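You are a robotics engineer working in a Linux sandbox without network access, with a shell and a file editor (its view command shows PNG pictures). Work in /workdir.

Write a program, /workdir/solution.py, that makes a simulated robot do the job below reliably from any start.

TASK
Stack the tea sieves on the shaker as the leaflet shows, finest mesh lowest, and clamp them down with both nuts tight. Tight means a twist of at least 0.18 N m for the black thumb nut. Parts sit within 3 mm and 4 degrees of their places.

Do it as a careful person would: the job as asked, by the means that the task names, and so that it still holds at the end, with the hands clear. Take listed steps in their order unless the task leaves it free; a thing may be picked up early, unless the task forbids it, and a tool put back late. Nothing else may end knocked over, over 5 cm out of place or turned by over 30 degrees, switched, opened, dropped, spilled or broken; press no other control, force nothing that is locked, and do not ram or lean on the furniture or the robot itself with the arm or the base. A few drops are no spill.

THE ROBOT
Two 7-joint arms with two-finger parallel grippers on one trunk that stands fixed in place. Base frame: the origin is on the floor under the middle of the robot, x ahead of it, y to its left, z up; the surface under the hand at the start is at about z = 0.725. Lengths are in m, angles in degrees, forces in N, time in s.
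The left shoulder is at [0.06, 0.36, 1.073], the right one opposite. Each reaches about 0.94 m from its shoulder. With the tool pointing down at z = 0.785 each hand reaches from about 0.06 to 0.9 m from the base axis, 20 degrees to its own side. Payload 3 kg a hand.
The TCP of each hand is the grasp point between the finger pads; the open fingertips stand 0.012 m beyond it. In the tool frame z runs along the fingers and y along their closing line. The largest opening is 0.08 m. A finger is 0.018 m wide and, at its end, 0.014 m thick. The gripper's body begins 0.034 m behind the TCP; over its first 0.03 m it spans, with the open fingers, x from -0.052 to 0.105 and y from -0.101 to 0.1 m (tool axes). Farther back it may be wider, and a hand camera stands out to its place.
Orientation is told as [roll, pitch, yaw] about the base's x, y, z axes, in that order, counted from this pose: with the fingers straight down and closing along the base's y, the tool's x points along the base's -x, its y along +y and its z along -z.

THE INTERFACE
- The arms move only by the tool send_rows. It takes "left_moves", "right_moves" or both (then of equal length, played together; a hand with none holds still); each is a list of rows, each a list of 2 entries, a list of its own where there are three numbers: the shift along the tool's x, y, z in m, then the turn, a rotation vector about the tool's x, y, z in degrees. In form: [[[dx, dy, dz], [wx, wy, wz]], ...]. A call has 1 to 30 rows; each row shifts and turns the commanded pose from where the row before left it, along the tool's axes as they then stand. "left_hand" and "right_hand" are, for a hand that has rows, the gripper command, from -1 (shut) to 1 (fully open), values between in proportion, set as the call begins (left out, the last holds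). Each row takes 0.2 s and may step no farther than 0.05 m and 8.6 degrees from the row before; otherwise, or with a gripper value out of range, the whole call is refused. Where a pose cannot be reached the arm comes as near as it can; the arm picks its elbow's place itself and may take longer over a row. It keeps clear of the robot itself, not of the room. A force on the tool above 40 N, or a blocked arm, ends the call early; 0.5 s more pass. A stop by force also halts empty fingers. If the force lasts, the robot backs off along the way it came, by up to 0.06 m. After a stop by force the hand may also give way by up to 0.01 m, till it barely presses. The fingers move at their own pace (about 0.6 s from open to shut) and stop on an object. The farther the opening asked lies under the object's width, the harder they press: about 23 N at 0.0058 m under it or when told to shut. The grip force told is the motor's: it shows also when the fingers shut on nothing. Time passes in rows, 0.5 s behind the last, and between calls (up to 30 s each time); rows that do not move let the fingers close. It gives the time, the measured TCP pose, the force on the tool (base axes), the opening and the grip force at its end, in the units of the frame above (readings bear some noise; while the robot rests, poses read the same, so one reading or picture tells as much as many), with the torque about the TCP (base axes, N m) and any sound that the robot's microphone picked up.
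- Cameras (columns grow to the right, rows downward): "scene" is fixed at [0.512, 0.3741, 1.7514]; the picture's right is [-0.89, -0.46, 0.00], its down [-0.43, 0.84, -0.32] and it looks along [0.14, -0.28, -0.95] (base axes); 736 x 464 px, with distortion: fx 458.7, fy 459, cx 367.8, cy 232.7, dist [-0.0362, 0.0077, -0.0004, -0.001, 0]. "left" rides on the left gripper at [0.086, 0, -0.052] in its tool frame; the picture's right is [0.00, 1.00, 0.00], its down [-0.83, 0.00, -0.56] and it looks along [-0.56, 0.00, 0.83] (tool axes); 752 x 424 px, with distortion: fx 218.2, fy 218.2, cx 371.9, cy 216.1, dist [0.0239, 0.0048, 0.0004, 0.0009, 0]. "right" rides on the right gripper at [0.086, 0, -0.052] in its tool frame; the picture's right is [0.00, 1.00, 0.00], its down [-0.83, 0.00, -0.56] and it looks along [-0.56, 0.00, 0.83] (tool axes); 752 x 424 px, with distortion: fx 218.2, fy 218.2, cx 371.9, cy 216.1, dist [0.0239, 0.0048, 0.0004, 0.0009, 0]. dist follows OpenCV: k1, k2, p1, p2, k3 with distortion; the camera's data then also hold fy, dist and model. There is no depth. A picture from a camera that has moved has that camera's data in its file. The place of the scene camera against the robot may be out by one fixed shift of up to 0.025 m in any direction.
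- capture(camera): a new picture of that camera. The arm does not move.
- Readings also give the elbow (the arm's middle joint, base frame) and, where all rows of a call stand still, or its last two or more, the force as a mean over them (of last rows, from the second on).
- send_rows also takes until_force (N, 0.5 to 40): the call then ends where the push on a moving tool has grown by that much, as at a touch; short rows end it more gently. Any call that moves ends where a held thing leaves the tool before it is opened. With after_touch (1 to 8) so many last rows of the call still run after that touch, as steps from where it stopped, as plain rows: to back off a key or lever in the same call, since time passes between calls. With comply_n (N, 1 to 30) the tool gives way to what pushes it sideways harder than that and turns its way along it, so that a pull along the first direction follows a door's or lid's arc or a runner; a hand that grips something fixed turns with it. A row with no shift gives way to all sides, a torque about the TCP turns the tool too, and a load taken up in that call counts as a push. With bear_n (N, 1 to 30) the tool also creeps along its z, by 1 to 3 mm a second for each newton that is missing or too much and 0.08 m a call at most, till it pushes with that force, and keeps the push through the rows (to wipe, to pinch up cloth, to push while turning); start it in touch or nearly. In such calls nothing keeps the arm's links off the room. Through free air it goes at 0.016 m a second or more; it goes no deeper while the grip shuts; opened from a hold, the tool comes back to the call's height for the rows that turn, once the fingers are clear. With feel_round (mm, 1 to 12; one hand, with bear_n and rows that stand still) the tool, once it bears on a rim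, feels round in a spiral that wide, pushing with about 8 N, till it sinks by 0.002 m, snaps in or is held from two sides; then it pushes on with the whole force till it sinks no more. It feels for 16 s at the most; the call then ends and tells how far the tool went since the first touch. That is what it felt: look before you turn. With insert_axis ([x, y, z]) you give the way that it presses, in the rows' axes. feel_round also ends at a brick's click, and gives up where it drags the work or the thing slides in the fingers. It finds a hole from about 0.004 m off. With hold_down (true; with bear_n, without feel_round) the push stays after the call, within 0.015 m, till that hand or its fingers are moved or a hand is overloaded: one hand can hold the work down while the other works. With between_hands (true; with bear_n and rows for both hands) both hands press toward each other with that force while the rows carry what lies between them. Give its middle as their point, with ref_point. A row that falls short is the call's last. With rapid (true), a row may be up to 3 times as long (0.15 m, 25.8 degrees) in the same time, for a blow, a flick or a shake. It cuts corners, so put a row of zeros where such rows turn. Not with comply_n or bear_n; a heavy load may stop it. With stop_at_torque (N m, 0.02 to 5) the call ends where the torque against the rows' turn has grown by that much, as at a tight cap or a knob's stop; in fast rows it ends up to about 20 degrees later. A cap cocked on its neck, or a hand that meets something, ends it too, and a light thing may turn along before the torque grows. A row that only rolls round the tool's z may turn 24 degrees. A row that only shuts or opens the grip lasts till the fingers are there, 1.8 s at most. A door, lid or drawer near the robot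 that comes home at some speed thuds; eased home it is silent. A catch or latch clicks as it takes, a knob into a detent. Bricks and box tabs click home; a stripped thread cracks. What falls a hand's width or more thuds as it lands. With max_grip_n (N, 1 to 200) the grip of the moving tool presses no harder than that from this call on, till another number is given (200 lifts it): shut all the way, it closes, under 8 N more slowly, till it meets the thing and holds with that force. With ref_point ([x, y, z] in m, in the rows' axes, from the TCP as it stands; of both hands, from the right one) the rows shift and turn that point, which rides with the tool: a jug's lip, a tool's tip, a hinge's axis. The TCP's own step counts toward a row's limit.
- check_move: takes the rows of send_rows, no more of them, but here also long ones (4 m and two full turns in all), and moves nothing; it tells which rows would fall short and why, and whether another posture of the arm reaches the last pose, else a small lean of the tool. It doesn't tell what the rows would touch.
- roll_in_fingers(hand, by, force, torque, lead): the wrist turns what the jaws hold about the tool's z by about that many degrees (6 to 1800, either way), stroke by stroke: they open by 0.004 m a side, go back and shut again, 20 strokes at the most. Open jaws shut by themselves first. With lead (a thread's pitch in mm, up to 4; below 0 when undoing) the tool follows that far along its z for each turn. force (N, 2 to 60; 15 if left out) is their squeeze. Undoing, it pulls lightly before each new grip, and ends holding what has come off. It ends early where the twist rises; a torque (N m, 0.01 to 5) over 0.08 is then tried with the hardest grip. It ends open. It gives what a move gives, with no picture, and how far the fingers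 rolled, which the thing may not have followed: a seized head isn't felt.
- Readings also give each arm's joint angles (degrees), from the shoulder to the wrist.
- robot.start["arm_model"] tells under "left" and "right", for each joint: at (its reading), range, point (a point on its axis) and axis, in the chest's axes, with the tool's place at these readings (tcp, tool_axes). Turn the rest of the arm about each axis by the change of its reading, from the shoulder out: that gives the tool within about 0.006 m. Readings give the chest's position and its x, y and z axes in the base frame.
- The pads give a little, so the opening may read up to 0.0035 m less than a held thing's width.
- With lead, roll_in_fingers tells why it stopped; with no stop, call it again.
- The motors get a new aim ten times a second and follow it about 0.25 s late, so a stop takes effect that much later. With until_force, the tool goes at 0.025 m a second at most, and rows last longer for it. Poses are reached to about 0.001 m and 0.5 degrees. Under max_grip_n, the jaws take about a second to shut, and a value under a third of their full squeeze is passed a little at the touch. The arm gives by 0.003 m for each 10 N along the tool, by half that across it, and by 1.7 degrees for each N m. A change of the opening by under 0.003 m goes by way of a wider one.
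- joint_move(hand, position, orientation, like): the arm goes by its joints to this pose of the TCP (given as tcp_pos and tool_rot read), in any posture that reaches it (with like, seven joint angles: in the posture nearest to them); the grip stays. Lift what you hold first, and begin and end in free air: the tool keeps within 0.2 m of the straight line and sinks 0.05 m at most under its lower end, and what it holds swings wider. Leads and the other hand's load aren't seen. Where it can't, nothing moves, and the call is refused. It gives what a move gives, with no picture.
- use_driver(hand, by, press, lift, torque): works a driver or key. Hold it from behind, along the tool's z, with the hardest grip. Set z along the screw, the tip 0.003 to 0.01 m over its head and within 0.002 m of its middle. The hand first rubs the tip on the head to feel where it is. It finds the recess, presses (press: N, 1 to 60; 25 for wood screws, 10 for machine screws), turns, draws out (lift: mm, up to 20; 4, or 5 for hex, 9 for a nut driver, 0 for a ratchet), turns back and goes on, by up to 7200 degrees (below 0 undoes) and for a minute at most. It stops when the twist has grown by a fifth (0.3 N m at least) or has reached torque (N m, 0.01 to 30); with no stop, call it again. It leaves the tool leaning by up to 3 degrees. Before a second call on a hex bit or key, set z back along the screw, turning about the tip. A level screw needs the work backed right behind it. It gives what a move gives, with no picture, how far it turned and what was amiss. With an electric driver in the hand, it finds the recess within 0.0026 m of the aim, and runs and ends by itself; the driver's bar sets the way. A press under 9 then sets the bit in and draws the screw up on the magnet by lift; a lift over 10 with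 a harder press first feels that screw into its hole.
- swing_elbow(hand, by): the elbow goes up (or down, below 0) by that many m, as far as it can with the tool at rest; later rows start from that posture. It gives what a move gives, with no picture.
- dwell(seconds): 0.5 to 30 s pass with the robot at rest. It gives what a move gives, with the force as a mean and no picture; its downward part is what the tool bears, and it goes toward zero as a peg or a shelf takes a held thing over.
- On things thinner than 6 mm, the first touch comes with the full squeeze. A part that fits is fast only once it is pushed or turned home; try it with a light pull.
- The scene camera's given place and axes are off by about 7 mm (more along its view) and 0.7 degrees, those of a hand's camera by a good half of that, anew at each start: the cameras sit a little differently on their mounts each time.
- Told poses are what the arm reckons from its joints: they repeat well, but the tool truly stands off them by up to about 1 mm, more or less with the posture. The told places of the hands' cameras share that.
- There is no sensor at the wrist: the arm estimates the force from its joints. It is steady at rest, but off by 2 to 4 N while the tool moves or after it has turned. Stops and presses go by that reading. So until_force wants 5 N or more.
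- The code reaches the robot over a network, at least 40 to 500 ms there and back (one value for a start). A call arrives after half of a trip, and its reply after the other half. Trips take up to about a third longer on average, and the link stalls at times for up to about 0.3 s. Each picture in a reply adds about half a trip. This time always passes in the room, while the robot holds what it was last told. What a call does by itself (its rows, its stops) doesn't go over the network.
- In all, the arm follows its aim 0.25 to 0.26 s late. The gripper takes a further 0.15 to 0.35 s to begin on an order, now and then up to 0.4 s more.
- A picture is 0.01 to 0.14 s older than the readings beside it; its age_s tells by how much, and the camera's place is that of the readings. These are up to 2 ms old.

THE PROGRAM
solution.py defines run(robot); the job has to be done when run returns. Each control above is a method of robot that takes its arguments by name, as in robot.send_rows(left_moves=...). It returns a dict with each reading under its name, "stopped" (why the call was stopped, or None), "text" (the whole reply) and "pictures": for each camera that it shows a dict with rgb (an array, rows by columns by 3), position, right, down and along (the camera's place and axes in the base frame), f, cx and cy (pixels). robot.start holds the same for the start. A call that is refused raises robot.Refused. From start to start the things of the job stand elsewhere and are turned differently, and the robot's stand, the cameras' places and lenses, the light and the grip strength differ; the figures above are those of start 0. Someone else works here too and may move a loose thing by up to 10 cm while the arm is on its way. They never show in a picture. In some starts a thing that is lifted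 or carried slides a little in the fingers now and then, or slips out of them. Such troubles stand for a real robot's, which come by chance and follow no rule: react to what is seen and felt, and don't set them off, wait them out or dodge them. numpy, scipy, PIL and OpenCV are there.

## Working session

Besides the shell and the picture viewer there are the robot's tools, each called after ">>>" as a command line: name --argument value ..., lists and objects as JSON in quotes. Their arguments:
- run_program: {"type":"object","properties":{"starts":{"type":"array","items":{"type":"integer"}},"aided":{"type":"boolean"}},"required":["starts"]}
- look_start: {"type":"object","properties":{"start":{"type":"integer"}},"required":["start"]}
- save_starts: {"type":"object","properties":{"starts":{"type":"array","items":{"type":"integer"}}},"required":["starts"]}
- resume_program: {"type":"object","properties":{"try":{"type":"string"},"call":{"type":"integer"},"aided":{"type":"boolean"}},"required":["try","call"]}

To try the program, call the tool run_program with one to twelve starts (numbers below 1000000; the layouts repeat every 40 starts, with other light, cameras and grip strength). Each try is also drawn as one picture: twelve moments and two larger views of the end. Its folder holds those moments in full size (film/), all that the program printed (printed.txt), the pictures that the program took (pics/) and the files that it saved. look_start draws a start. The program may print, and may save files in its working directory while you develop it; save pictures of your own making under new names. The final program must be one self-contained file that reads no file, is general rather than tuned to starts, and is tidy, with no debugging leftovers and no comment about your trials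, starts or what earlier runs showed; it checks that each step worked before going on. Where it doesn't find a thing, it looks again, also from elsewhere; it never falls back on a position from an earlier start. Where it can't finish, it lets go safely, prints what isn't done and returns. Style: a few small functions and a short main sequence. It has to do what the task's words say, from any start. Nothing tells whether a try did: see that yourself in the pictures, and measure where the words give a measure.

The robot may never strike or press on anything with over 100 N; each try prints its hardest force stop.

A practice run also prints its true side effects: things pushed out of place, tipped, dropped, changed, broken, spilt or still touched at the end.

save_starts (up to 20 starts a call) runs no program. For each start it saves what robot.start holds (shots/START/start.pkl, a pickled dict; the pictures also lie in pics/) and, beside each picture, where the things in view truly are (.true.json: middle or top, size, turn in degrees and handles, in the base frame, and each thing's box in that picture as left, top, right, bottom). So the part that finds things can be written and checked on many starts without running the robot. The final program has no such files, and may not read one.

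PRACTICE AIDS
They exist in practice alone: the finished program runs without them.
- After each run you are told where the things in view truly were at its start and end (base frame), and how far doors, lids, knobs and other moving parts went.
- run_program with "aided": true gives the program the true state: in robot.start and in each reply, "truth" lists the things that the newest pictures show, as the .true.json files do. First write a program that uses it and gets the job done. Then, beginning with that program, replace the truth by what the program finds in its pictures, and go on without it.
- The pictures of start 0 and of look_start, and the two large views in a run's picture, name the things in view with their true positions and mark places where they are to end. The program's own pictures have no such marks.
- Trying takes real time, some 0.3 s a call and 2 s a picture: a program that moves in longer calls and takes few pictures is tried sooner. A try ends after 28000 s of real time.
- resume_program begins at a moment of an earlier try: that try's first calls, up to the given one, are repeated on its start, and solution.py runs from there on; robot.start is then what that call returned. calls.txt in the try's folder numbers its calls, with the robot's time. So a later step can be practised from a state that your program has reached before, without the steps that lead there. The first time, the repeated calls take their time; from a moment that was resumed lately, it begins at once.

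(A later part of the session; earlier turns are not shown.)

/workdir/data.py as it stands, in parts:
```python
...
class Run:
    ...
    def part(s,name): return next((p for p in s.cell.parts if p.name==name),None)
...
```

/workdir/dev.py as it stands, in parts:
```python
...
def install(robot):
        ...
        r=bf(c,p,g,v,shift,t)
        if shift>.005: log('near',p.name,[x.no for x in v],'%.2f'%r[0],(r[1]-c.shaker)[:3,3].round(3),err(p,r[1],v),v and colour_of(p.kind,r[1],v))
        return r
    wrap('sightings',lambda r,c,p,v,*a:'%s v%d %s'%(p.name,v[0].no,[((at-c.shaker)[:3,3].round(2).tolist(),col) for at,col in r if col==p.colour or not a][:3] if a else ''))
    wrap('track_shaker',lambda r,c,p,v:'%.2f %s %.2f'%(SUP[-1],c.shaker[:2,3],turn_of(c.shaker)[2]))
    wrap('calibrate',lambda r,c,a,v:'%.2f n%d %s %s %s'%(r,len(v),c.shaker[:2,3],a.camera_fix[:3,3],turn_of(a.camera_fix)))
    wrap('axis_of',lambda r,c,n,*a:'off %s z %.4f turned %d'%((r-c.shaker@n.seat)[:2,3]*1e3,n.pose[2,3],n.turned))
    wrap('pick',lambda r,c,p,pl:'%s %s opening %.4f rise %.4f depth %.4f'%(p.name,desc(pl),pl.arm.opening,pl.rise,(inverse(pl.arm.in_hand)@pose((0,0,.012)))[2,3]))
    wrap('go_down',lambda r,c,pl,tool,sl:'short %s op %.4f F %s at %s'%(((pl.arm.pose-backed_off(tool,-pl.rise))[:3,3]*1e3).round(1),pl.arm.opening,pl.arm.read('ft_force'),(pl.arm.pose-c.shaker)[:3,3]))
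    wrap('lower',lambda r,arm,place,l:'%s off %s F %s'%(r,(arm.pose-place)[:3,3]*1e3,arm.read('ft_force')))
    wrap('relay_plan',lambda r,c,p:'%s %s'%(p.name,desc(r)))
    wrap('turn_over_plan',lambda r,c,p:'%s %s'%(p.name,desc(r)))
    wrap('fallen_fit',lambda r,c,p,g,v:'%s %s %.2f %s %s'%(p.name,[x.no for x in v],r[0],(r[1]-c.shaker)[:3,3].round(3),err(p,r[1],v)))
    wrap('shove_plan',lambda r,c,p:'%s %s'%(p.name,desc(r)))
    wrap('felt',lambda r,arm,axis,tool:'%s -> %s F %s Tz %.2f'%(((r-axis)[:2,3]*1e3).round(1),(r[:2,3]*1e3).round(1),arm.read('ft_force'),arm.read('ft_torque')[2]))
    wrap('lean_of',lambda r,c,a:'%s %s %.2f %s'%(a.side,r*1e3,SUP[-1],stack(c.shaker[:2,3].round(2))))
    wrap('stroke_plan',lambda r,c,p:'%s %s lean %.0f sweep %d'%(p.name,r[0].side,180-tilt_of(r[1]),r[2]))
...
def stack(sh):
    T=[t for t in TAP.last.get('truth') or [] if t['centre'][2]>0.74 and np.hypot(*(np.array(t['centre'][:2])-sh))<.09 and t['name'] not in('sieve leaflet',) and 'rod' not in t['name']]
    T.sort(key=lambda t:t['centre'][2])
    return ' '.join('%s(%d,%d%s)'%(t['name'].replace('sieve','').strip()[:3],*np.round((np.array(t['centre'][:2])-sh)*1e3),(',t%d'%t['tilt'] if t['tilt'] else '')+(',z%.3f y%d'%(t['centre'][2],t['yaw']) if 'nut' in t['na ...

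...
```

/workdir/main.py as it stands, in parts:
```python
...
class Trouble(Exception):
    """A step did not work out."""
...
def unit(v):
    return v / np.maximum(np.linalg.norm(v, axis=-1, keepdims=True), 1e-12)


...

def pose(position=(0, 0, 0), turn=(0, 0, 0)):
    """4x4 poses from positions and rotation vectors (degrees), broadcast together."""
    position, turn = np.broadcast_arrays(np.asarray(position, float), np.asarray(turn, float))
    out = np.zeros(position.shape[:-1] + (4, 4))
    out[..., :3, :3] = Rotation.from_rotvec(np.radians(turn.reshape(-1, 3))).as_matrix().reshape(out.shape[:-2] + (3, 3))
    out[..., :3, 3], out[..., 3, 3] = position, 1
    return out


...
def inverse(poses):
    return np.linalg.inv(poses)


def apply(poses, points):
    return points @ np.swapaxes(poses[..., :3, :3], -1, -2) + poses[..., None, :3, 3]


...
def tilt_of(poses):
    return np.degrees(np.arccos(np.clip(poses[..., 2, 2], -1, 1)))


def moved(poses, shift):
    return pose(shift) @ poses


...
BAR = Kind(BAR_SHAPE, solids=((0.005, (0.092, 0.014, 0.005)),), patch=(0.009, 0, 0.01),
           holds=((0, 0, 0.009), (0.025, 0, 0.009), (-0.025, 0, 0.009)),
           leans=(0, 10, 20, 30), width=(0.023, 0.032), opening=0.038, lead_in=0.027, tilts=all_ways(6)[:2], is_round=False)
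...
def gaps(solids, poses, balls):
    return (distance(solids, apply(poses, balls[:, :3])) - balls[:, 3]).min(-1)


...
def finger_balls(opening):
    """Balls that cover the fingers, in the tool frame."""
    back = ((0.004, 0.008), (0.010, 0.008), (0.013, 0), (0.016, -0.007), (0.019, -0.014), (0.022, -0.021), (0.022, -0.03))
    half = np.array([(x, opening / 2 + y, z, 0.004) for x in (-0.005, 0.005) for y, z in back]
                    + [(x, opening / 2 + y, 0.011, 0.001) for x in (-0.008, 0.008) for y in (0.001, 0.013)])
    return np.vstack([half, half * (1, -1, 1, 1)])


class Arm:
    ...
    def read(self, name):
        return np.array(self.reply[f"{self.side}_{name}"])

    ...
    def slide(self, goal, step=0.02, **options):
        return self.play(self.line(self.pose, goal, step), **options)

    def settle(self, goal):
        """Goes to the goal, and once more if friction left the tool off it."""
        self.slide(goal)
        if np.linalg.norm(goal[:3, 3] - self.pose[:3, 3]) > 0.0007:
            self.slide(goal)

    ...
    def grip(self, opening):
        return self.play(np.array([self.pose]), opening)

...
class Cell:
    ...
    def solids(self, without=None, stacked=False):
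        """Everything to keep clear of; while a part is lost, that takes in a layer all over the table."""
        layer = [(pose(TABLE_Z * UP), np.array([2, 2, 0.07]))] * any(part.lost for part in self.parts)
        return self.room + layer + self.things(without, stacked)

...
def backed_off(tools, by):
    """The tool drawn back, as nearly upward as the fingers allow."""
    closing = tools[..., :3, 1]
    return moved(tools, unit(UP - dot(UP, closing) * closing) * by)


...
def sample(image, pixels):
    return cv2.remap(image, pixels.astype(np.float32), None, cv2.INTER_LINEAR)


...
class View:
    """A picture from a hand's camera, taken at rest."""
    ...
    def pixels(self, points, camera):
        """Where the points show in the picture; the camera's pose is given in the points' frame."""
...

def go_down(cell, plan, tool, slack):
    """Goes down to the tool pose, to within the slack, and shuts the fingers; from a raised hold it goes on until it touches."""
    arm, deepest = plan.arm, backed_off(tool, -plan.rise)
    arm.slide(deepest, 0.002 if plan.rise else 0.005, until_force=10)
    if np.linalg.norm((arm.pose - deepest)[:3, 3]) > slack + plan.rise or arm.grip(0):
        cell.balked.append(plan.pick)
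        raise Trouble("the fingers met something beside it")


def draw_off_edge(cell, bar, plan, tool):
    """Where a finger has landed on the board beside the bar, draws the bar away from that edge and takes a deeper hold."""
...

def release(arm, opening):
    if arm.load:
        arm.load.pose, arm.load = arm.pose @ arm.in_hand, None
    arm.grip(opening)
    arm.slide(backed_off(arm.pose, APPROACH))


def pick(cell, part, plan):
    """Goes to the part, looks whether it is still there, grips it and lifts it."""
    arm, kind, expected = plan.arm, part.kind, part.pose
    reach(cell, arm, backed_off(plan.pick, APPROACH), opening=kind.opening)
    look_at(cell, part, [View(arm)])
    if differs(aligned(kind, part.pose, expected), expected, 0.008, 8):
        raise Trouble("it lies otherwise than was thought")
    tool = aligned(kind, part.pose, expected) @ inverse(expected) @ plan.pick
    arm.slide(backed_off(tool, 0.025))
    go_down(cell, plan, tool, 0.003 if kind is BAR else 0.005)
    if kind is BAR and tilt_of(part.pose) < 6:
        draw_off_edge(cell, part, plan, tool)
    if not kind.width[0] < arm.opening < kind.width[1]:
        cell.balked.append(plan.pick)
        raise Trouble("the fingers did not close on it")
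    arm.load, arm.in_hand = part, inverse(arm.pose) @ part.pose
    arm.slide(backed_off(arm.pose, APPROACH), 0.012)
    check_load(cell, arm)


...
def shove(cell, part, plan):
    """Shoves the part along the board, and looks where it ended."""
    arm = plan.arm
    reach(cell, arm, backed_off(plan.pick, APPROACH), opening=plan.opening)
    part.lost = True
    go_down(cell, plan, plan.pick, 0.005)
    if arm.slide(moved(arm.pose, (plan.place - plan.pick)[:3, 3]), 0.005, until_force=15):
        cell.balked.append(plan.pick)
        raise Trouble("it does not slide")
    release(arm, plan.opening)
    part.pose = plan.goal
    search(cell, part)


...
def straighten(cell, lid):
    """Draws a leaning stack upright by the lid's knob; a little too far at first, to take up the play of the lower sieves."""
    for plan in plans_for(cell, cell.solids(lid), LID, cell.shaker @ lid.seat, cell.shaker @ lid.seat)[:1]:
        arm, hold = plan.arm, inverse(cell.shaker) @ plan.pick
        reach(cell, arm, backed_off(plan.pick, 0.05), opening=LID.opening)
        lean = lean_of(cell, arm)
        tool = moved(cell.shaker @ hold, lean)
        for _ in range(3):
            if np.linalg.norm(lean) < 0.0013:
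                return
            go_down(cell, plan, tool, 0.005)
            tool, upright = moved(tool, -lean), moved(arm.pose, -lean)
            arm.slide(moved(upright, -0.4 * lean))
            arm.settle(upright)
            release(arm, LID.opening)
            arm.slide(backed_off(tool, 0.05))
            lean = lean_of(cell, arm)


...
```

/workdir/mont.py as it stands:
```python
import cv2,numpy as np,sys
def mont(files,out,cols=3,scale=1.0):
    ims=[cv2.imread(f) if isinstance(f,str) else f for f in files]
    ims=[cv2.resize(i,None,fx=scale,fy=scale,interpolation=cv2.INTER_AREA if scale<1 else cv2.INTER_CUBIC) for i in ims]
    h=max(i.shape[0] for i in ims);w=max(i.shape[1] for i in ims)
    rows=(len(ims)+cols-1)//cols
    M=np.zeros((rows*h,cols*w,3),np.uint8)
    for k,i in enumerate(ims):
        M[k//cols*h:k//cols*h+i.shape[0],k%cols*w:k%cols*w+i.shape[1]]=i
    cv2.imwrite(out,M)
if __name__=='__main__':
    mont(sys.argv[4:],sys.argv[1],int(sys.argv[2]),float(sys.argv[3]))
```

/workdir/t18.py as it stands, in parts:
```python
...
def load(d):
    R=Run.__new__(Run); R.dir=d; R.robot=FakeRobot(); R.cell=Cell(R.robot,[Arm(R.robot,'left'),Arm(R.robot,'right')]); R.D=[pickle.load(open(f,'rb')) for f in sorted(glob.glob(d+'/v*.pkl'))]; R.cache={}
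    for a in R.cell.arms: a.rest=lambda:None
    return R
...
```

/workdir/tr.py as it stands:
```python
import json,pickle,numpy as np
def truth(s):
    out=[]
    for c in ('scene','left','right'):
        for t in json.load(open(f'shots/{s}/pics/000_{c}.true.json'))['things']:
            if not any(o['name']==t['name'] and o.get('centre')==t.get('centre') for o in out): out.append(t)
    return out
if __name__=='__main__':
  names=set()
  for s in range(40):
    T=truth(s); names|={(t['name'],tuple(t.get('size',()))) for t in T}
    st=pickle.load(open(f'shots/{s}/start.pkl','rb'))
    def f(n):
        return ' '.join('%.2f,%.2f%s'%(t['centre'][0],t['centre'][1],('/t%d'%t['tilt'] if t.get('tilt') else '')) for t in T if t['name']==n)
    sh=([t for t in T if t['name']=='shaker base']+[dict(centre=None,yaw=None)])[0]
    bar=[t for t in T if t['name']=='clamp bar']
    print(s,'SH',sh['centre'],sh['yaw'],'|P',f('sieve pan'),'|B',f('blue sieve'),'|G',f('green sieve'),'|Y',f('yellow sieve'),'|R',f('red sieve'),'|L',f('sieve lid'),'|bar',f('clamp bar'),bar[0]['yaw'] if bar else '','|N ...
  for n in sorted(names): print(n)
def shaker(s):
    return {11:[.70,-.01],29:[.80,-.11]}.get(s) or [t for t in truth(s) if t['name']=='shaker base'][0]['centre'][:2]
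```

```bash
cd /workdir; python3 - <<'E'
p='src/g_act.py'; s=open(p).read()
old=s[s.index('def go_down('):s.index('def release(')]
new='''def go_down(cell, plan, tool, slack=0.005):
    """Goes down to the tool pose, to within the slack, and shuts the fingers; from a raised hold it goes on until it touches."""
    arm, deepest = plan.arm, backed_off(tool, -plan.rise)
    arm.slide(deepest, 0.002 if plan.rise else 0.005, until_force=10)
    if np.linalg.norm((arm.pose - deepest)[:3, 3]) > slack + plan.rise or arm.grip(0):
        cell.balked.append(plan.pick)
        raise Trouble("the fingers met something beside it")


def grip_flat_bar(cell, bar, plan, tool):
    """Grips the bar. Where a finger lands on the board beside it, draws it away from that edge and takes a deeper hold."""
    arm, deeper, opening = plan.arm, backed_off(tool, 0.002 - plan.rise), 0.033
    go_down(cell, plan, tool, 0.011 - plan.rise)
    if (arm.pose - deeper)[2, 3] > 0.0015:
        shifts = np.outer(sorted(np.linspace(-0.02, 0.02, 41), key=abs), unit(tool[:3, 1] * (1, 1, 0)))
        shift = shifts[np.argmax(gaps(cell.solids(bar)[1:], moved(deeper, shifts), finger_balls(opening)) > 0.002)]
        arm.settle(moved(arm.pose, shift))
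        bar.pose = moved(bar.pose, shift)
        arm.grip(opening)
        go_down(cell, plan, moved(backed_off(tool, 0.002), shift), 0.003)


'''
s=s.replace(old,new)
s=s.replace('''    go_down(cell, plan, tool, 0.003 if kind is BAR else 0.005)
    if kind is BAR and tilt_of(part.pose) < 6:
        draw_off_edge(cell, part, plan, tool)
''','''    if kind is BAR and tilt_of(part.pose) < 6:
        grip_flat_bar(cell, part, plan, tool)
    else:
        go_down(cell, plan, tool, 0.003 if kind is BAR else 0.005)
''')
s=s.replace("go_down(cell, plan, plan.pick, 0.005)","go_down(cell, plan, plan.pick)").replace("go_down(cell, plan, tool, 0.005)","go_down(cell, plan, tool)")
open(p,'w').write(s)
p='dev.py'; s=open(p).read()
s=s.replace("lambda r,c,pl,tool,sl:'short","lambda r,c,pl,tool,*sl:'short")
open(p,'w').write(s)
E
./build.sh; grep -n "go_down(" main.py; python3 -m pyflakes main.py 2>&1 | head; awk 'length>140' main.py | wc -l; cp wrapper.py solution.py
```

```text
1106:def go_down(cell, plan, tool, slack=0.005):
1118:    go_down(cell, plan, tool, 0.011 - plan.rise)
1125:        go_down(cell, plan, moved(backed_off(tool, 0.002), shift), 0.003)
1147:        go_down(cell, plan, tool, 0.003 if kind is BAR else 0.005)
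1238:    go_down(cell, plan, plan.pick)
1322:            go_down(cell, plan, tool)
python3.13: No module named pyflakes
2
```

```bash
cd /workdir; ls lf.py && cat lf.py | head -30; ls shots | wc -l; ls shots/3 shots/3/pics
```

```text
lf.py
import json,cv2,numpy as np,pickle
from mont import mont
from vis import View
from tr import truth,shaker
ims=[]
for s in (0,3,5,15,24,26,28,33):
    b=shaker(s)
    st=pickle.load(open(f'shots/{s}/start.pkl','rb')); v=View(st['pictures']['scene'])
    U,V=np.meshgrid(np.arange(1,-1,-.0025),np.arange(.55,-.35,-.0025))
    P=np.stack([b[0]+V,b[1]+U,0*U+.725],-1)
    uv=v.proj(P.reshape(-1,3)).reshape(*U.shape,2).astype(np.float32)
    cr=cv2.remap(v.rgb[...,::-1].astype(np.uint8),uv[...,0],uv[...,1],cv2.INTER_CUBIC); cv2.putText(cr,str(s),(2,14),0,.5,(0,0,255),1)
    cr[20::40,::40]=(0,0,255); cr[21::40,::40]=(0,0,255)
    ims.append(cr)
mont(ims,'v/a.png',2)
40
shots/3:
pics
start.pkl

shots/3/pics:
000_left.json
000_left.png
000_left.true.json
000_right.json
000_right.png
000_right.true.json
000_scene.json
000_scene.png
000_scene.true.json
```

```bash
cd /workdir; cat > t26.py <<'E'
from main import *
import pickle,glob
from mont import mont
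ims=[]
for run in sorted(glob.glob('runs/043_*')):
    best=None
    vs=[pickle.load(open(f,'rb')) for f in sorted(glob.glob(run+'/v0*.pkl'))]
    L=vs[-1]['leaflet']
    a,b=np.meshgrid(np.linspace(.22,-.22,440),np.linspace(.17,-.17,340))
    P=apply(L,np.stack([0*a-.003,a,b],-1).reshape(-1,3))
    for d in vs:
        v=View.__new__(View); v.picture=d['picture']; told=np.eye(4); told[:3]=np.transpose([v.picture[k] for k in("right","down","along","position")])
        cam=told@d['fix']; px=v.pixels(P,cam)
        z=apply(inverse(cam),P)[:,2]
        ins=((px>0)&(px<(752,424))).all(1)&(z>0)
        if ins.mean()>.93:
            area=cv2.contourArea(px[[0,439,-1,-440]].astype(np.float32))
            if d['load'] is None and (best is None or area>best[0]): best=(area,sample(v.picture['rgb'],px.reshape(340,440,2)))
    if best is not None:
        im=np.ascontiguousarray(best[1][...,::-1]); cv2.putText(im,run[-3:],(4,20),0,.6,(0,0,255),2); ims.append(im)
mont(ims,'v/a.png',4)
E
python3 t26.py
```

```text
(no output)
```

View /workdir/v/a.png

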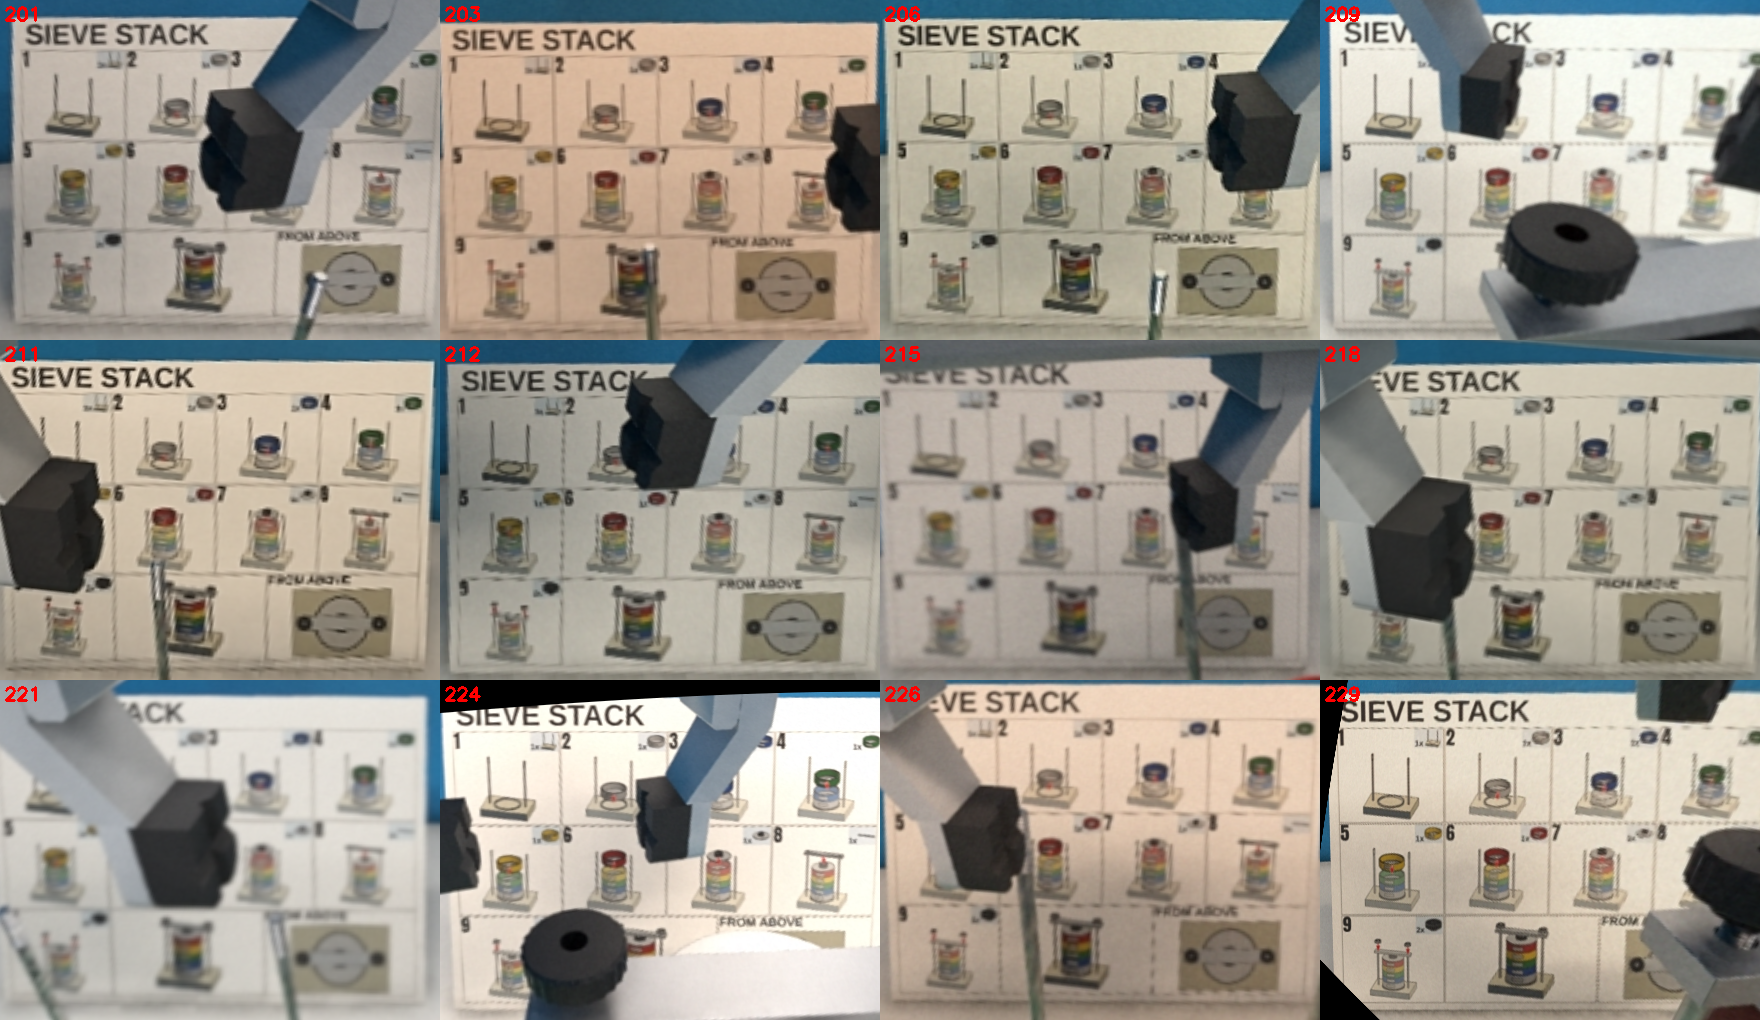

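>>> run_program --starts '[324,334,336,356,320,328,337,342,345,348,352,354]'

```text
start 324: the program ran to its end; ended at 820 s after 503 calls; force stops 0; side effects: none; picture: runs/048_start324/film.png
truly, at the start (base frame, m): sieve pan middle [0.625, -0.37, 0.752], turned -90.0 degrees; blue sieve middle [0.77, -0.37, 0.752], turned -90.0 degrees; green sieve middle [0.862, 0.245, 0.75], turned 3.0 degrees; yellow sieve middle [0.614, 0.321, 0.75], turned 71.0 degrees; red sieve middle [0.77, -0.24, 0.752], turned -90.0 degrees; sieve lid middle [0.625, -0.235, 0.747], turned -90.0 degrees; clamp bar middle [0.526, -0.24, 0.73], turned -89.0 degrees; black thumb nut middle [0.821, 0.126, 0.741], turned -38.0 degrees; black thumb nut middle [0.705, 0.082, 0.741], turned 148.0 degrees; shaker base middle [0.75, -0.06, 0.854], turned -90.0 degrees; sieve set board middle [0.7, -0.06, 0.729], turned -90.0 degrees
truly, at the end (base frame, m): sieve pan middle [0.75, -0.06, 0.788], turned -60.0 degrees; blue sieve middle [0.75, -0.059, 0.818], turned -68.0 degrees; green sieve middle [0.75, -0.06, 0.848], turned -28.0 degrees; yellow sieve middle [0.75, -0.06, 0.878], turned 21.0 degrees; red sieve middle [0.751, -0.06, 0.908], turned -80.0 degrees; sieve lid middle [0.751, -0.061, 0.933], turned -80.0 degrees; clamp bar middle [0.751, -0.06, 0.953], turned -90.0 degrees; black thumb nut middle [0.75, 0.016, 0.966], turned -19.0 degrees; black thumb nut middle [0.75, -0.136, 0.965], turned -88.0 degrees
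Done: the sieves are stacked and both nuts are tight.

start 334: the program ran to its end; ended at 1245 s after 653 calls; force stops 0; side effects: none; picture: runs/048_start334/film.png
truly, at the start (base frame, m): sieve pan middle [0.675, -0.37, 0.752], turned -90.0 degrees; blue sieve middle [0.82, -0.37, 0.752], turned -90.0 degrees; green sieve middle [0.805, 0.34, 0.749], turned 66.0 degrees; yellow sieve middle [0.657, 0.282, 0.752], turned 4.0 degrees; red sieve middle [0.82, -0.24, 0.752], turned -90.0 degrees; sieve lid middle [0.675, -0.235, 0.747], turned -90.0 degrees; clamp bar middle [0.574, 0.062, 0.73], turned 89.0 degrees; black thumb nut middle [0.63, -0.148, 0.741], turned 20.0 degrees; black thumb nut middle [0.589, 0.192, 0.734], turned -77.0 degrees; sieve set board middle [0.75, -0.06, 0.729], turned -90.0 degrees; shaker base middle [0.8, -0.06, 0.854], turned -90.0 degrees
truly, at the end (base frame, m): sieve pan middle [0.8, -0.06, 0.788], turned -61.0 degrees; blue sieve middle [0.8, -0.06, 0.818], turned -68.0 degrees; green sieve middle [0.8, -0.059, 0.848], turned -57.0 degrees; yellow sieve middle [0.801, -0.059, 0.878], turned -116.0 degrees; red sieve middle [0.801, -0.06, 0.908], turned -80.0 degrees; sieve lid middle [0.801, -0.06, 0.933], turned -79.0 degrees; clamp bar middle [0.8, -0.061, 0.953], turned -91.0 degrees; black thumb nut middle [0.799, -0.136, 0.965], turned 106.0 degrees; black thumb nut middle [0.8, 0.016, 0.966], turned 17.0 degrees
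lid: it is not in the hand as it should be
right nut: it slipped out of the fingers
Done: the sieves are stacked and both nuts are tight.

start 336: the program ran to its end; ended at 846 s after 531 calls; force stops 0; side effects: none; picture: runs/048_start336/film.png
truly, at the start (base frame, m): sieve pan middle [0.595, -0.263, 0.752], turned -94.0 degrees; blue sieve middle [0.72, -0.27, 0.752], turned -90.0 degrees; green sieve middle [0.807, 0.36, 0.751], turned -26.0 degrees; yellow sieve middle [0.597, 0.429, 0.75], turned -143.0 degrees; red sieve middle [0.72, -0.14, 0.752], turned -90.0 degrees; sieve lid middle [0.575, -0.135, 0.747], turned -90.0 degrees; clamp bar middle [0.471, 0.026, 0.73], turned 90.0 degrees; black thumb nut middle [0.604, 0.265, 0.741], turned -13.0 degrees; black thumb nut middle [0.518, 0.176, 0.741], turned -28.0 degrees; shaker base middle [0.7, 0.04, 0.854], turned -90.0 degrees; sieve set board middle [0.65, 0.04, 0.729], turned -90.0 degrees
truly, at the end (base frame, m): sieve pan middle [0.701, 0.04, 0.788], turned -65.0 degrees; blue sieve middle [0.701, 0.04, 0.818], turned -68.0 degrees; green sieve middle [0.701, 0.041, 0.848], turned -57.0 degrees; yellow sieve middle [0.701, 0.04, 0.878], turned 165.0 degrees; red sieve middle [0.7, 0.04, 0.908], turned -81.0 degrees; sieve lid middle [0.7, 0.04, 0.933], turned -71.0 degrees; clamp bar middle [0.701, 0.04, 0.953], turned 90.0 degrees; black thumb nut middle [0.7, 0.116, 0.966], turned -11.0 degrees; black thumb nut middle [0.7, -0.036, 0.965], turned 77.0 degrees
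Done: the sieves are stacked and both nuts are tight.

start 356: the program ran to its end; ended at 1436 s after 678 calls; force stops 0; side effects: none; picture: runs/048_start356/film.png
truly, at the start (base frame, m): sieve pan middle [0.675, -0.27, 0.752], turned -90.0 degrees; blue sieve middle [0.82, -0.27, 0.752], turned -90.0 degrees; green sieve middle [0.811, 0.32, 0.752], turned 75.0 degrees; yellow sieve middle [0.631, 0.37, 0.752], turned 125.0 degrees; red sieve middle [0.82, -0.14, 0.752], turned -90.0 degrees; sieve lid middle [0.675, -0.135, 0.747], turned -90.0 degrees; clamp bar middle [0.571, 0.023, 0.73], turned 90.0 degrees; black thumb nut middle [0.642, 0.247, 0.741], turned 116.0 degrees; black thumb nut middle [0.688, 0.063, 0.741], turned 118.0 degrees; sieve set board middle [0.75, 0.04, 0.729], turned -90.0 degrees; shaker base middle [0.8, 0.04, 0.854], turned -90.0 degrees
truly, at the end (base frame, m): sieve pan middle [0.801, 0.039, 0.788], turned -39.0 degrees; blue sieve middle [0.801, 0.039, 0.818], turned -59.0 degrees; green sieve middle [0.801, 0.039, 0.848], turned 55.0 degrees; yellow sieve middle [0.802, 0.04, 0.878], turned 92.0 degrees; red sieve middle [0.802, 0.039, 0.908], turned -68.0 degrees; sieve lid middle [0.802, 0.039, 0.933], turned -110.0 degrees; clamp bar middle [0.801, 0.039, 0.953], turned 90.0 degrees; black thumb nut middle [0.801, 0.116, 0.966], turned 115.0 degrees; black thumb nut middle [0.8, -0.036, 0.965], turned -107.0 degrees
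right nut: it lies otherwise than was thought
right nut: the fingers did not close on it
right nut: the fingers did not close on it
right nut: it lies otherwise than was thought
Done: the sieves are stacked and both nuts are tight.

start 320: the program ran to its end; ended at 1229 s after 622 calls; force stops 0; side effects: none; picture: runs/048_start320/film.png
truly, at the start (base frame, m): sieve pan middle [0.687, -0.216, 0.752], turned 82.0 degrees; blue sieve middle [0.849, -0.267, 0.752], turned 4.0 degrees; green sieve middle [0.856, 0.322, 0.752], turned 149.0 degrees; yellow sieve middle [0.694, 0.242, 0.752], turned 78.0 degrees; red sieve middle [0.824, -0.129, 0.752], turned -177.0 degrees; sieve lid middle [0.61, -0.064, 0.747], turned 85.0 degrees; clamp bar middle [0.636, 0.088, 0.738], turned -46.0 degrees; black thumb nut middle [0.62, 0.461, 0.733], turned -18.0 degrees; black thumb nut middle [0.586, 0.288, 0.734], turned 27.0 degrees; sieve set board middle [0.75, 0.04, 0.729], turned -90.0 degrees; shaker base middle [0.8, 0.04, 0.854], turned -90.0 degrees
truly, at the end (base frame, m): sieve pan middle [0.805, 0.06, 0.788], turned 115.0 degrees; blue sieve middle [0.805, 0.061, 0.818], turned 37.0 degrees; green sieve middle [0.805, 0.061, 0.848], turned 160.0 degrees; yellow sieve middle [0.806, 0.061, 0.878], turned 62.0 degrees; red sieve middle [0.806, 0.063, 0.908], turned -163.0 degrees; sieve lid middle [0.806, 0.064, 0.933], turned 108.0 degrees; clamp bar middle [0.804, 0.059, 0.953], turned -88.0 degrees; black thumb nut middle [0.8, 0.134, 0.966], turned 81.0 degrees; black thumb nut middle [0.808, -0.017, 0.965], turned -12.0 degrees
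lid: the fingers met something beside it
lid: the fingers met something beside it
lid: the fingers met something beside it
Done: the sieves are stacked and both nuts are tight.

start 328: the program ran to its end; ended at 965 s after 501 calls; force stops 0; side effects: none; picture: runs/048_start328/film.png
truly, at the start (base frame, m): sieve pan middle [0.589, -0.364, 0.752], turned 92.0 degrees; blue sieve middle [0.77, -0.37, 0.752], turned -90.0 degrees; green sieve middle [0.86, 0.28, 0.749], turned -82.0 degrees; yellow sieve middle [0.659, 0.226, 0.752], turned 16.0 degrees; red sieve middle [0.748, -0.237, 0.752], turned -2.0 degrees; sieve lid middle [0.625, -0.235, 0.747], turned -90.0 degrees; clamp bar middle [0.569, 0.002, 0.738], turned -120.0 degrees; black thumb nut middle [0.54, -0.14, 0.734], turned -79.0 degrees; black thumb nut middle [0.808, 0.117, 0.741], turned 152.0 degrees; shaker base middle [0.75, -0.06, 0.854], turned -90.0 degrees; sieve set board middle [0.7, -0.06, 0.729], turned -90.0 degrees
truly, at the end (base frame, m): sieve pan middle [0.751, -0.059, 0.788], turned 121.0 degrees; blue sieve middle [0.75, -0.059, 0.818], turned -63.0 degrees; green sieve middle [0.75, -0.059, 0.848], turned -65.0 degrees; yellow sieve middle [0.75, -0.06, 0.878], turned -3.0 degrees; red sieve middle [0.75, -0.06, 0.908], turned 7.0 degrees; sieve lid middle [0.75, -0.06, 0.933], turned -80.0 degrees; clamp bar middle [0.75, -0.06, 0.953], turned -91.0 degrees; black thumb nut middle [0.749, -0.135, 0.965], turned 4.0 degrees; black thumb nut middle [0.751, 0.017, 0.966], turned 142.0 degrees
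Done: the sieves are stacked and both nuts are tight.

start 337: the program ran to its end; ended at 891 s after 562 calls; force stops 1, the hardest at 40 N; side effects: none; picture: runs/048_start337/film.png
truly, at the start (base frame, m): sieve pan middle [0.375, -0.37, 0.752], turned -90.0 degrees; blue sieve middle [0.52, -0.37, 0.752], turned -90.0 degrees; green sieve middle [0.551, 0.276, 0.752], turned 8.0 degrees; yellow sieve middle [0.374, 0.392, 0.744], turned -17.0 degrees; red sieve middle [0.52, -0.24, 0.752], turned -90.0 degrees; sieve lid middle [0.375, -0.235, 0.747], turned -90.0 degrees; clamp bar middle [0.365, -0.06, 0.738], turned -90.0 degrees; black thumb nut middle [0.509, 0.18, 0.741], turned -159.0 degrees; black thumb nut middle [0.611, 0.071, 0.734], turned 56.0 degrees; shaker base middle [0.5, -0.06, 0.854], turned -90.0 degrees; sieve leaflet middle [0.788, -0.097, 0.858], turned -92.0 degrees; sieve set board middle [0.45, -0.06, 0.729], turned -90.0 degrees; folded teal t-shirt middle [0.474, -0.619, 0.754], turned -89.0 degrees; folded teal t-shirt middle [0.491, -0.614, 0.734], turned -91.0 degrees
truly, at the end (base frame, m): sieve pan middle [0.5, -0.06, 0.788], turned -43.0 degrees; blue sieve middle [0.501, -0.06, 0.818], turned -62.0 degrees; green sieve middle [0.501, -0.06, 0.848], turned -23.0 degrees; yellow sieve middle [0.502, -0.06, 0.878], turned -38.0 degrees; red sieve middle [0.502, -0.06, 0.908], turned -80.0 degrees; sieve lid middle [0.502, -0.06, 0.933], turned -65.0 degrees; clamp bar middle [0.501, -0.06, 0.953], turned -91.0 degrees; black thumb nut middle [0.501, 0.016, 0.966], turned -170.0 degrees; black thumb nut middle [0.499, -0.136, 0.965], turned 93.0 degrees
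clamp bar: the fingers met something beside it
Done: the sieves are stacked and both nuts are tight.

start 342: the program ran to its end; ended at 967 s after 549 calls; force stops 0; side effects: none; picture: runs/048_start342/film.png
truly, at the start (base frame, m): sieve pan middle [0.525, -0.32, 0.752], turned -90.0 degrees; blue sieve middle [0.67, -0.32, 0.752], turned -90.0 degrees; green sieve middle [0.684, 0.398, 0.748], turned -74.0 degrees; yellow sieve middle [0.547, 0.382, 0.749], turned -94.0 degrees; red sieve middle [0.67, -0.19, 0.752], turned -90.0 degrees; sieve lid middle [0.525, -0.185, 0.747], turned -90.0 degrees; clamp bar middle [0.543, 0.023, 0.738], turned -93.0 degrees; black thumb nut middle [0.435, -0.09, 0.734], turned -85.0 degrees; black thumb nut middle [0.479, 0.127, 0.741], turned -19.0 degrees; shaker base middle [0.65, -0.01, 0.854], turned -90.0 degrees; sieve set board middle [0.6, -0.01, 0.729], turned -90.0 degrees; sieve leaflet middle [0.888, -0.095, 0.858], turned -95.0 degrees
truly, at the end (base frame, m): sieve pan middle [0.65, -0.01, 0.788], turned -70.0 degrees; blue sieve middle [0.649, -0.009, 0.818], turned -70.0 degrees; green sieve middle [0.65, -0.009, 0.848], turned -114.0 degrees; yellow sieve middle [0.649, -0.01, 0.878], turned -141.0 degrees; red sieve middle [0.65, -0.01, 0.908], turned -79.0 degrees; sieve lid middle [0.65, -0.01, 0.933], turned -80.0 degrees; clamp bar middle [0.65, -0.01, 0.953], turned -90.0 degrees; black thumb nut middle [0.65, -0.085, 0.965], turned 44.0 degrees; black thumb nut middle [0.65, 0.067, 0.966], turned -8.0 degrees
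blue sieve: it slipped out of the fingers
Done: the sieves are stacked and both nuts are tight.

start 345: the program ran to its end; ended at 898 s after 583 calls; force stops 0; side effects: none; picture: runs/048_start345/film.png
truly, at the start (base frame, m): sieve pan middle [0.425, -0.32, 0.752], turned -90.0 degrees; blue sieve middle [0.57, -0.32, 0.752], turned -90.0 degrees; green sieve middle [0.655, 0.31, 0.751], turned 3.0 degrees; yellow sieve middle [0.412, 0.188, 0.752], turned 144.0 degrees; red sieve middle [0.57, -0.19, 0.752], turned -90.0 degrees; sieve lid middle [0.425, -0.185, 0.747], turned -90.0 degrees; clamp bar middle [0.367, 0.001, 0.738], turned -62.0 degrees; black thumb nut middle [0.55, 0.447, 0.733], turned -86.0 degrees; black thumb nut middle [0.66, 0.123, 0.734], turned 113.0 degrees; shaker base middle [0.55, -0.01, 0.854], turned -90.0 degrees; sieve set board middle [0.5, -0.01, 0.729], turned -90.0 degrees; sieve leaflet middle [0.843, -0.025, 0.858], turned -80.0 degrees
truly, at the end (base frame, m): sieve pan middle [0.55, -0.01, 0.788], turned -59.0 degrees; blue sieve middle [0.55, -0.01, 0.818], turned -61.0 degrees; green sieve middle [0.551, -0.01, 0.848], turned -24.0 degrees; yellow sieve middle [0.551, -0.01, 0.878], turned 123.0 degrees; red sieve middle [0.551, -0.011, 0.908], turned -81.0 degrees; sieve lid middle [0.55, -0.01, 0.933], turned -80.0 degrees; clamp bar middle [0.55, -0.01, 0.953], turned -91.0 degrees; black thumb nut middle [0.55, 0.066, 0.966], turned -125.0 degrees; black thumb nut middle [0.549, -0.086, 0.965], turned 29.0 degrees
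clamp bar: it slipped out of the fingers
Done: the sieves are stacked and both nuts are tight.

start 348: the program ran to its end; ended at 1093 s after 578 calls; force stops 0; side effects: none; picture: runs/048_start348/film.png
truly, at the start (base frame, m): sieve pan middle [0.403, -0.115, 0.752], turned -85.0 degrees; blue sieve middle [0.57, -0.12, 0.752], turned -90.0 degrees; green sieve middle [0.537, 0.36, 0.752], turned -93.0 degrees; yellow sieve middle [0.417, 0.543, 0.752], turned -91.0 degrees; red sieve middle [0.57, 0.01, 0.752], turned -90.0 degrees; sieve lid middle [0.425, 0.015, 0.747], turned -90.0 degrees; clamp bar middle [0.332, 0.38, 0.735], turned -81.0 degrees; black thumb nut middle [0.341, 0.16, 0.734], turned -73.0 degrees; black thumb nut middle [0.658, 0.173, 0.737], turned 148.0 degrees; sieve leaflet middle [0.808, 0.263, 0.858], turned -90.0 degrees; shaker base middle [0.55, 0.19, 0.854], turned -90.0 degrees; sieve set board middle [0.5, 0.19, 0.729], turned -90.0 degrees
truly, at the end (base frame, m): sieve pan middle [0.55, 0.19, 0.788], turned -55.0 degrees; blue sieve middle [0.55, 0.191, 0.818], turned -69.0 degrees; green sieve middle [0.55, 0.19, 0.848], turned 178.0 degrees; yellow sieve middle [0.551, 0.19, 0.878], turned -139.0 degrees; red sieve middle [0.551, 0.19, 0.908], turned -101.0 degrees; sieve lid middle [0.551, 0.191, 0.933], turned -61.0 degrees; clamp bar middle [0.549, 0.189, 0.953], turned -91.0 degrees; black thumb nut middle [0.549, 0.114, 0.965], turned -24.0 degrees; black thumb nut middle [0.55, 0.266, 0.966], turned 114.0 degrees
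left nut: it lies otherwise than was thought
Done: the sieves are stacked and both nuts are tight.

start 352: the program ran to its end; ended at 930 s after 576 calls; force stops 0; side effects: none; picture: runs/048_start352/film.png
truly, at the start (base frame, m): sieve pan middle [0.425, -0.32, 0.752], turned -90.0 degrees; blue sieve middle [0.57, -0.32, 0.752], turned -90.0 degrees; green sieve middle [0.627, 0.377, 0.749], turned 35.0 degrees; yellow sieve middle [0.438, 0.366, 0.751], turned 138.0 degrees; red sieve middle [0.57, -0.19, 0.752], turned -90.0 degrees; sieve lid middle [0.392, -0.143, 0.747], turned 76.0 degrees; clamp bar middle [0.339, 0.094, 0.735], turned -92.0 degrees; black thumb nut middle [0.404, -0.009, 0.741], turned 25.0 degrees; black thumb nut middle [0.662, 0.252, 0.734], turned -25.0 degrees; shaker base middle [0.55, -0.01, 0.854], turned -90.0 degrees; sieve set board middle [0.5, -0.01, 0.729], turned -90.0 degrees; sieve leaflet middle [0.828, -0.092, 0.858], turned -107.0 degrees
truly, at the end (base frame, m): sieve pan middle [0.551, -0.011, 0.788], turned -61.0 degrees; blue sieve middle [0.551, -0.011, 0.818], turned -69.0 degrees; green sieve middle [0.551, -0.01, 0.848], turned -17.0 degrees; yellow sieve middle [0.552, -0.01, 0.878], turned 67.0 degrees; red sieve middle [0.552, -0.011, 0.908], turned -82.0 degrees; sieve lid middle [0.552, -0.012, 0.933], turned 117.0 degrees; clamp bar middle [0.55, -0.011, 0.953], turned -91.0 degrees; black thumb nut middle [0.549, -0.087, 0.965], turned 123.0 degrees; black thumb nut middle [0.551, 0.065, 0.966], turned -39.0 degrees
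truly, parts that move: brown sample box left lid wing turns from 90 (shut) to 0 (open) degrees: 0 at the start, 0 to 0 on the way, 0 at the end; brown sample box lid turns from 90 (shut) to 0 (open) degrees: 0 at the start, 0 to 0 on the way, 0 at the end; brown sample box left back ear turns from 90 (shut) to 0 (open) degrees: 0 at the start, 0 to 0 on the way, 0 at the end; brown sample box back wall turns from 90 (shut) to 0 (open) degrees: -0 at the start, -0 to -0 on the way, -0 at the end; brown sample box left front ear turns from 90 (shut) to 0 (open) degrees: 0 at the start, 0 to 0 on the way, 0 at the end
clamp bar: it lies otherwise than was thought
Done: the sieves are stacked and both nuts are tight.

start 354: the program ran to its end; ended at 818 s after 515 calls; force stops 0; side effects: none; picture: runs/048_start354/film.png
truly, at the start (base frame, m): sieve pan middle [0.625, -0.27, 0.752], turned -90.0 degrees; blue sieve middle [0.77, -0.27, 0.752], turned -90.0 degrees; green sieve middle [0.834, 0.362, 0.752], turned 80.0 degrees; yellow sieve middle [0.625, 0.42, 0.75], turned -114.0 degrees; red sieve middle [0.77, -0.14, 0.752], turned -90.0 degrees; sieve lid middle [0.585, -0.049, 0.747], turned 104.0 degrees; clamp bar middle [0.533, 0.166, 0.735], turned -85.0 degrees; black thumb nut middle [0.617, 0.16, 0.741], turned -22.0 degrees; black thumb nut middle [0.667, 0.218, 0.741], turned -26.0 degrees; shaker base middle [0.75, 0.04, 0.854], turned -90.0 degrees; sieve set board middle [0.7, 0.04, 0.729], turned -90.0 degrees; folded teal t-shirt middle [0.724, -0.519, 0.754], turned -89.0 degrees; folded teal t-shirt middle [0.741, -0.514, 0.734], turned -91.0 degrees
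truly, at the end (base frame, m): sieve pan middle [0.751, 0.041, 0.788], turned -61.0 degrees; blue sieve middle [0.751, 0.04, 0.818], turned -68.0 degrees; green sieve middle [0.751, 0.04, 0.848], turned 47.0 degrees; yellow sieve middle [0.752, 0.04, 0.878], turned -165.0 degrees; red sieve middle [0.751, 0.04, 0.908], turned -71.0 degrees; sieve lid middle [0.752, 0.04, 0.933], turned 114.0 degrees; clamp bar middle [0.751, 0.04, 0.953], turned 90.0 degrees; black thumb nut middle [0.75, -0.036, 0.965], turned 69.0 degrees; black thumb nut middle [0.751, 0.116, 0.966], turned -26.0 degrees
Done: the sieves are stacked and both nuts are tight.
```

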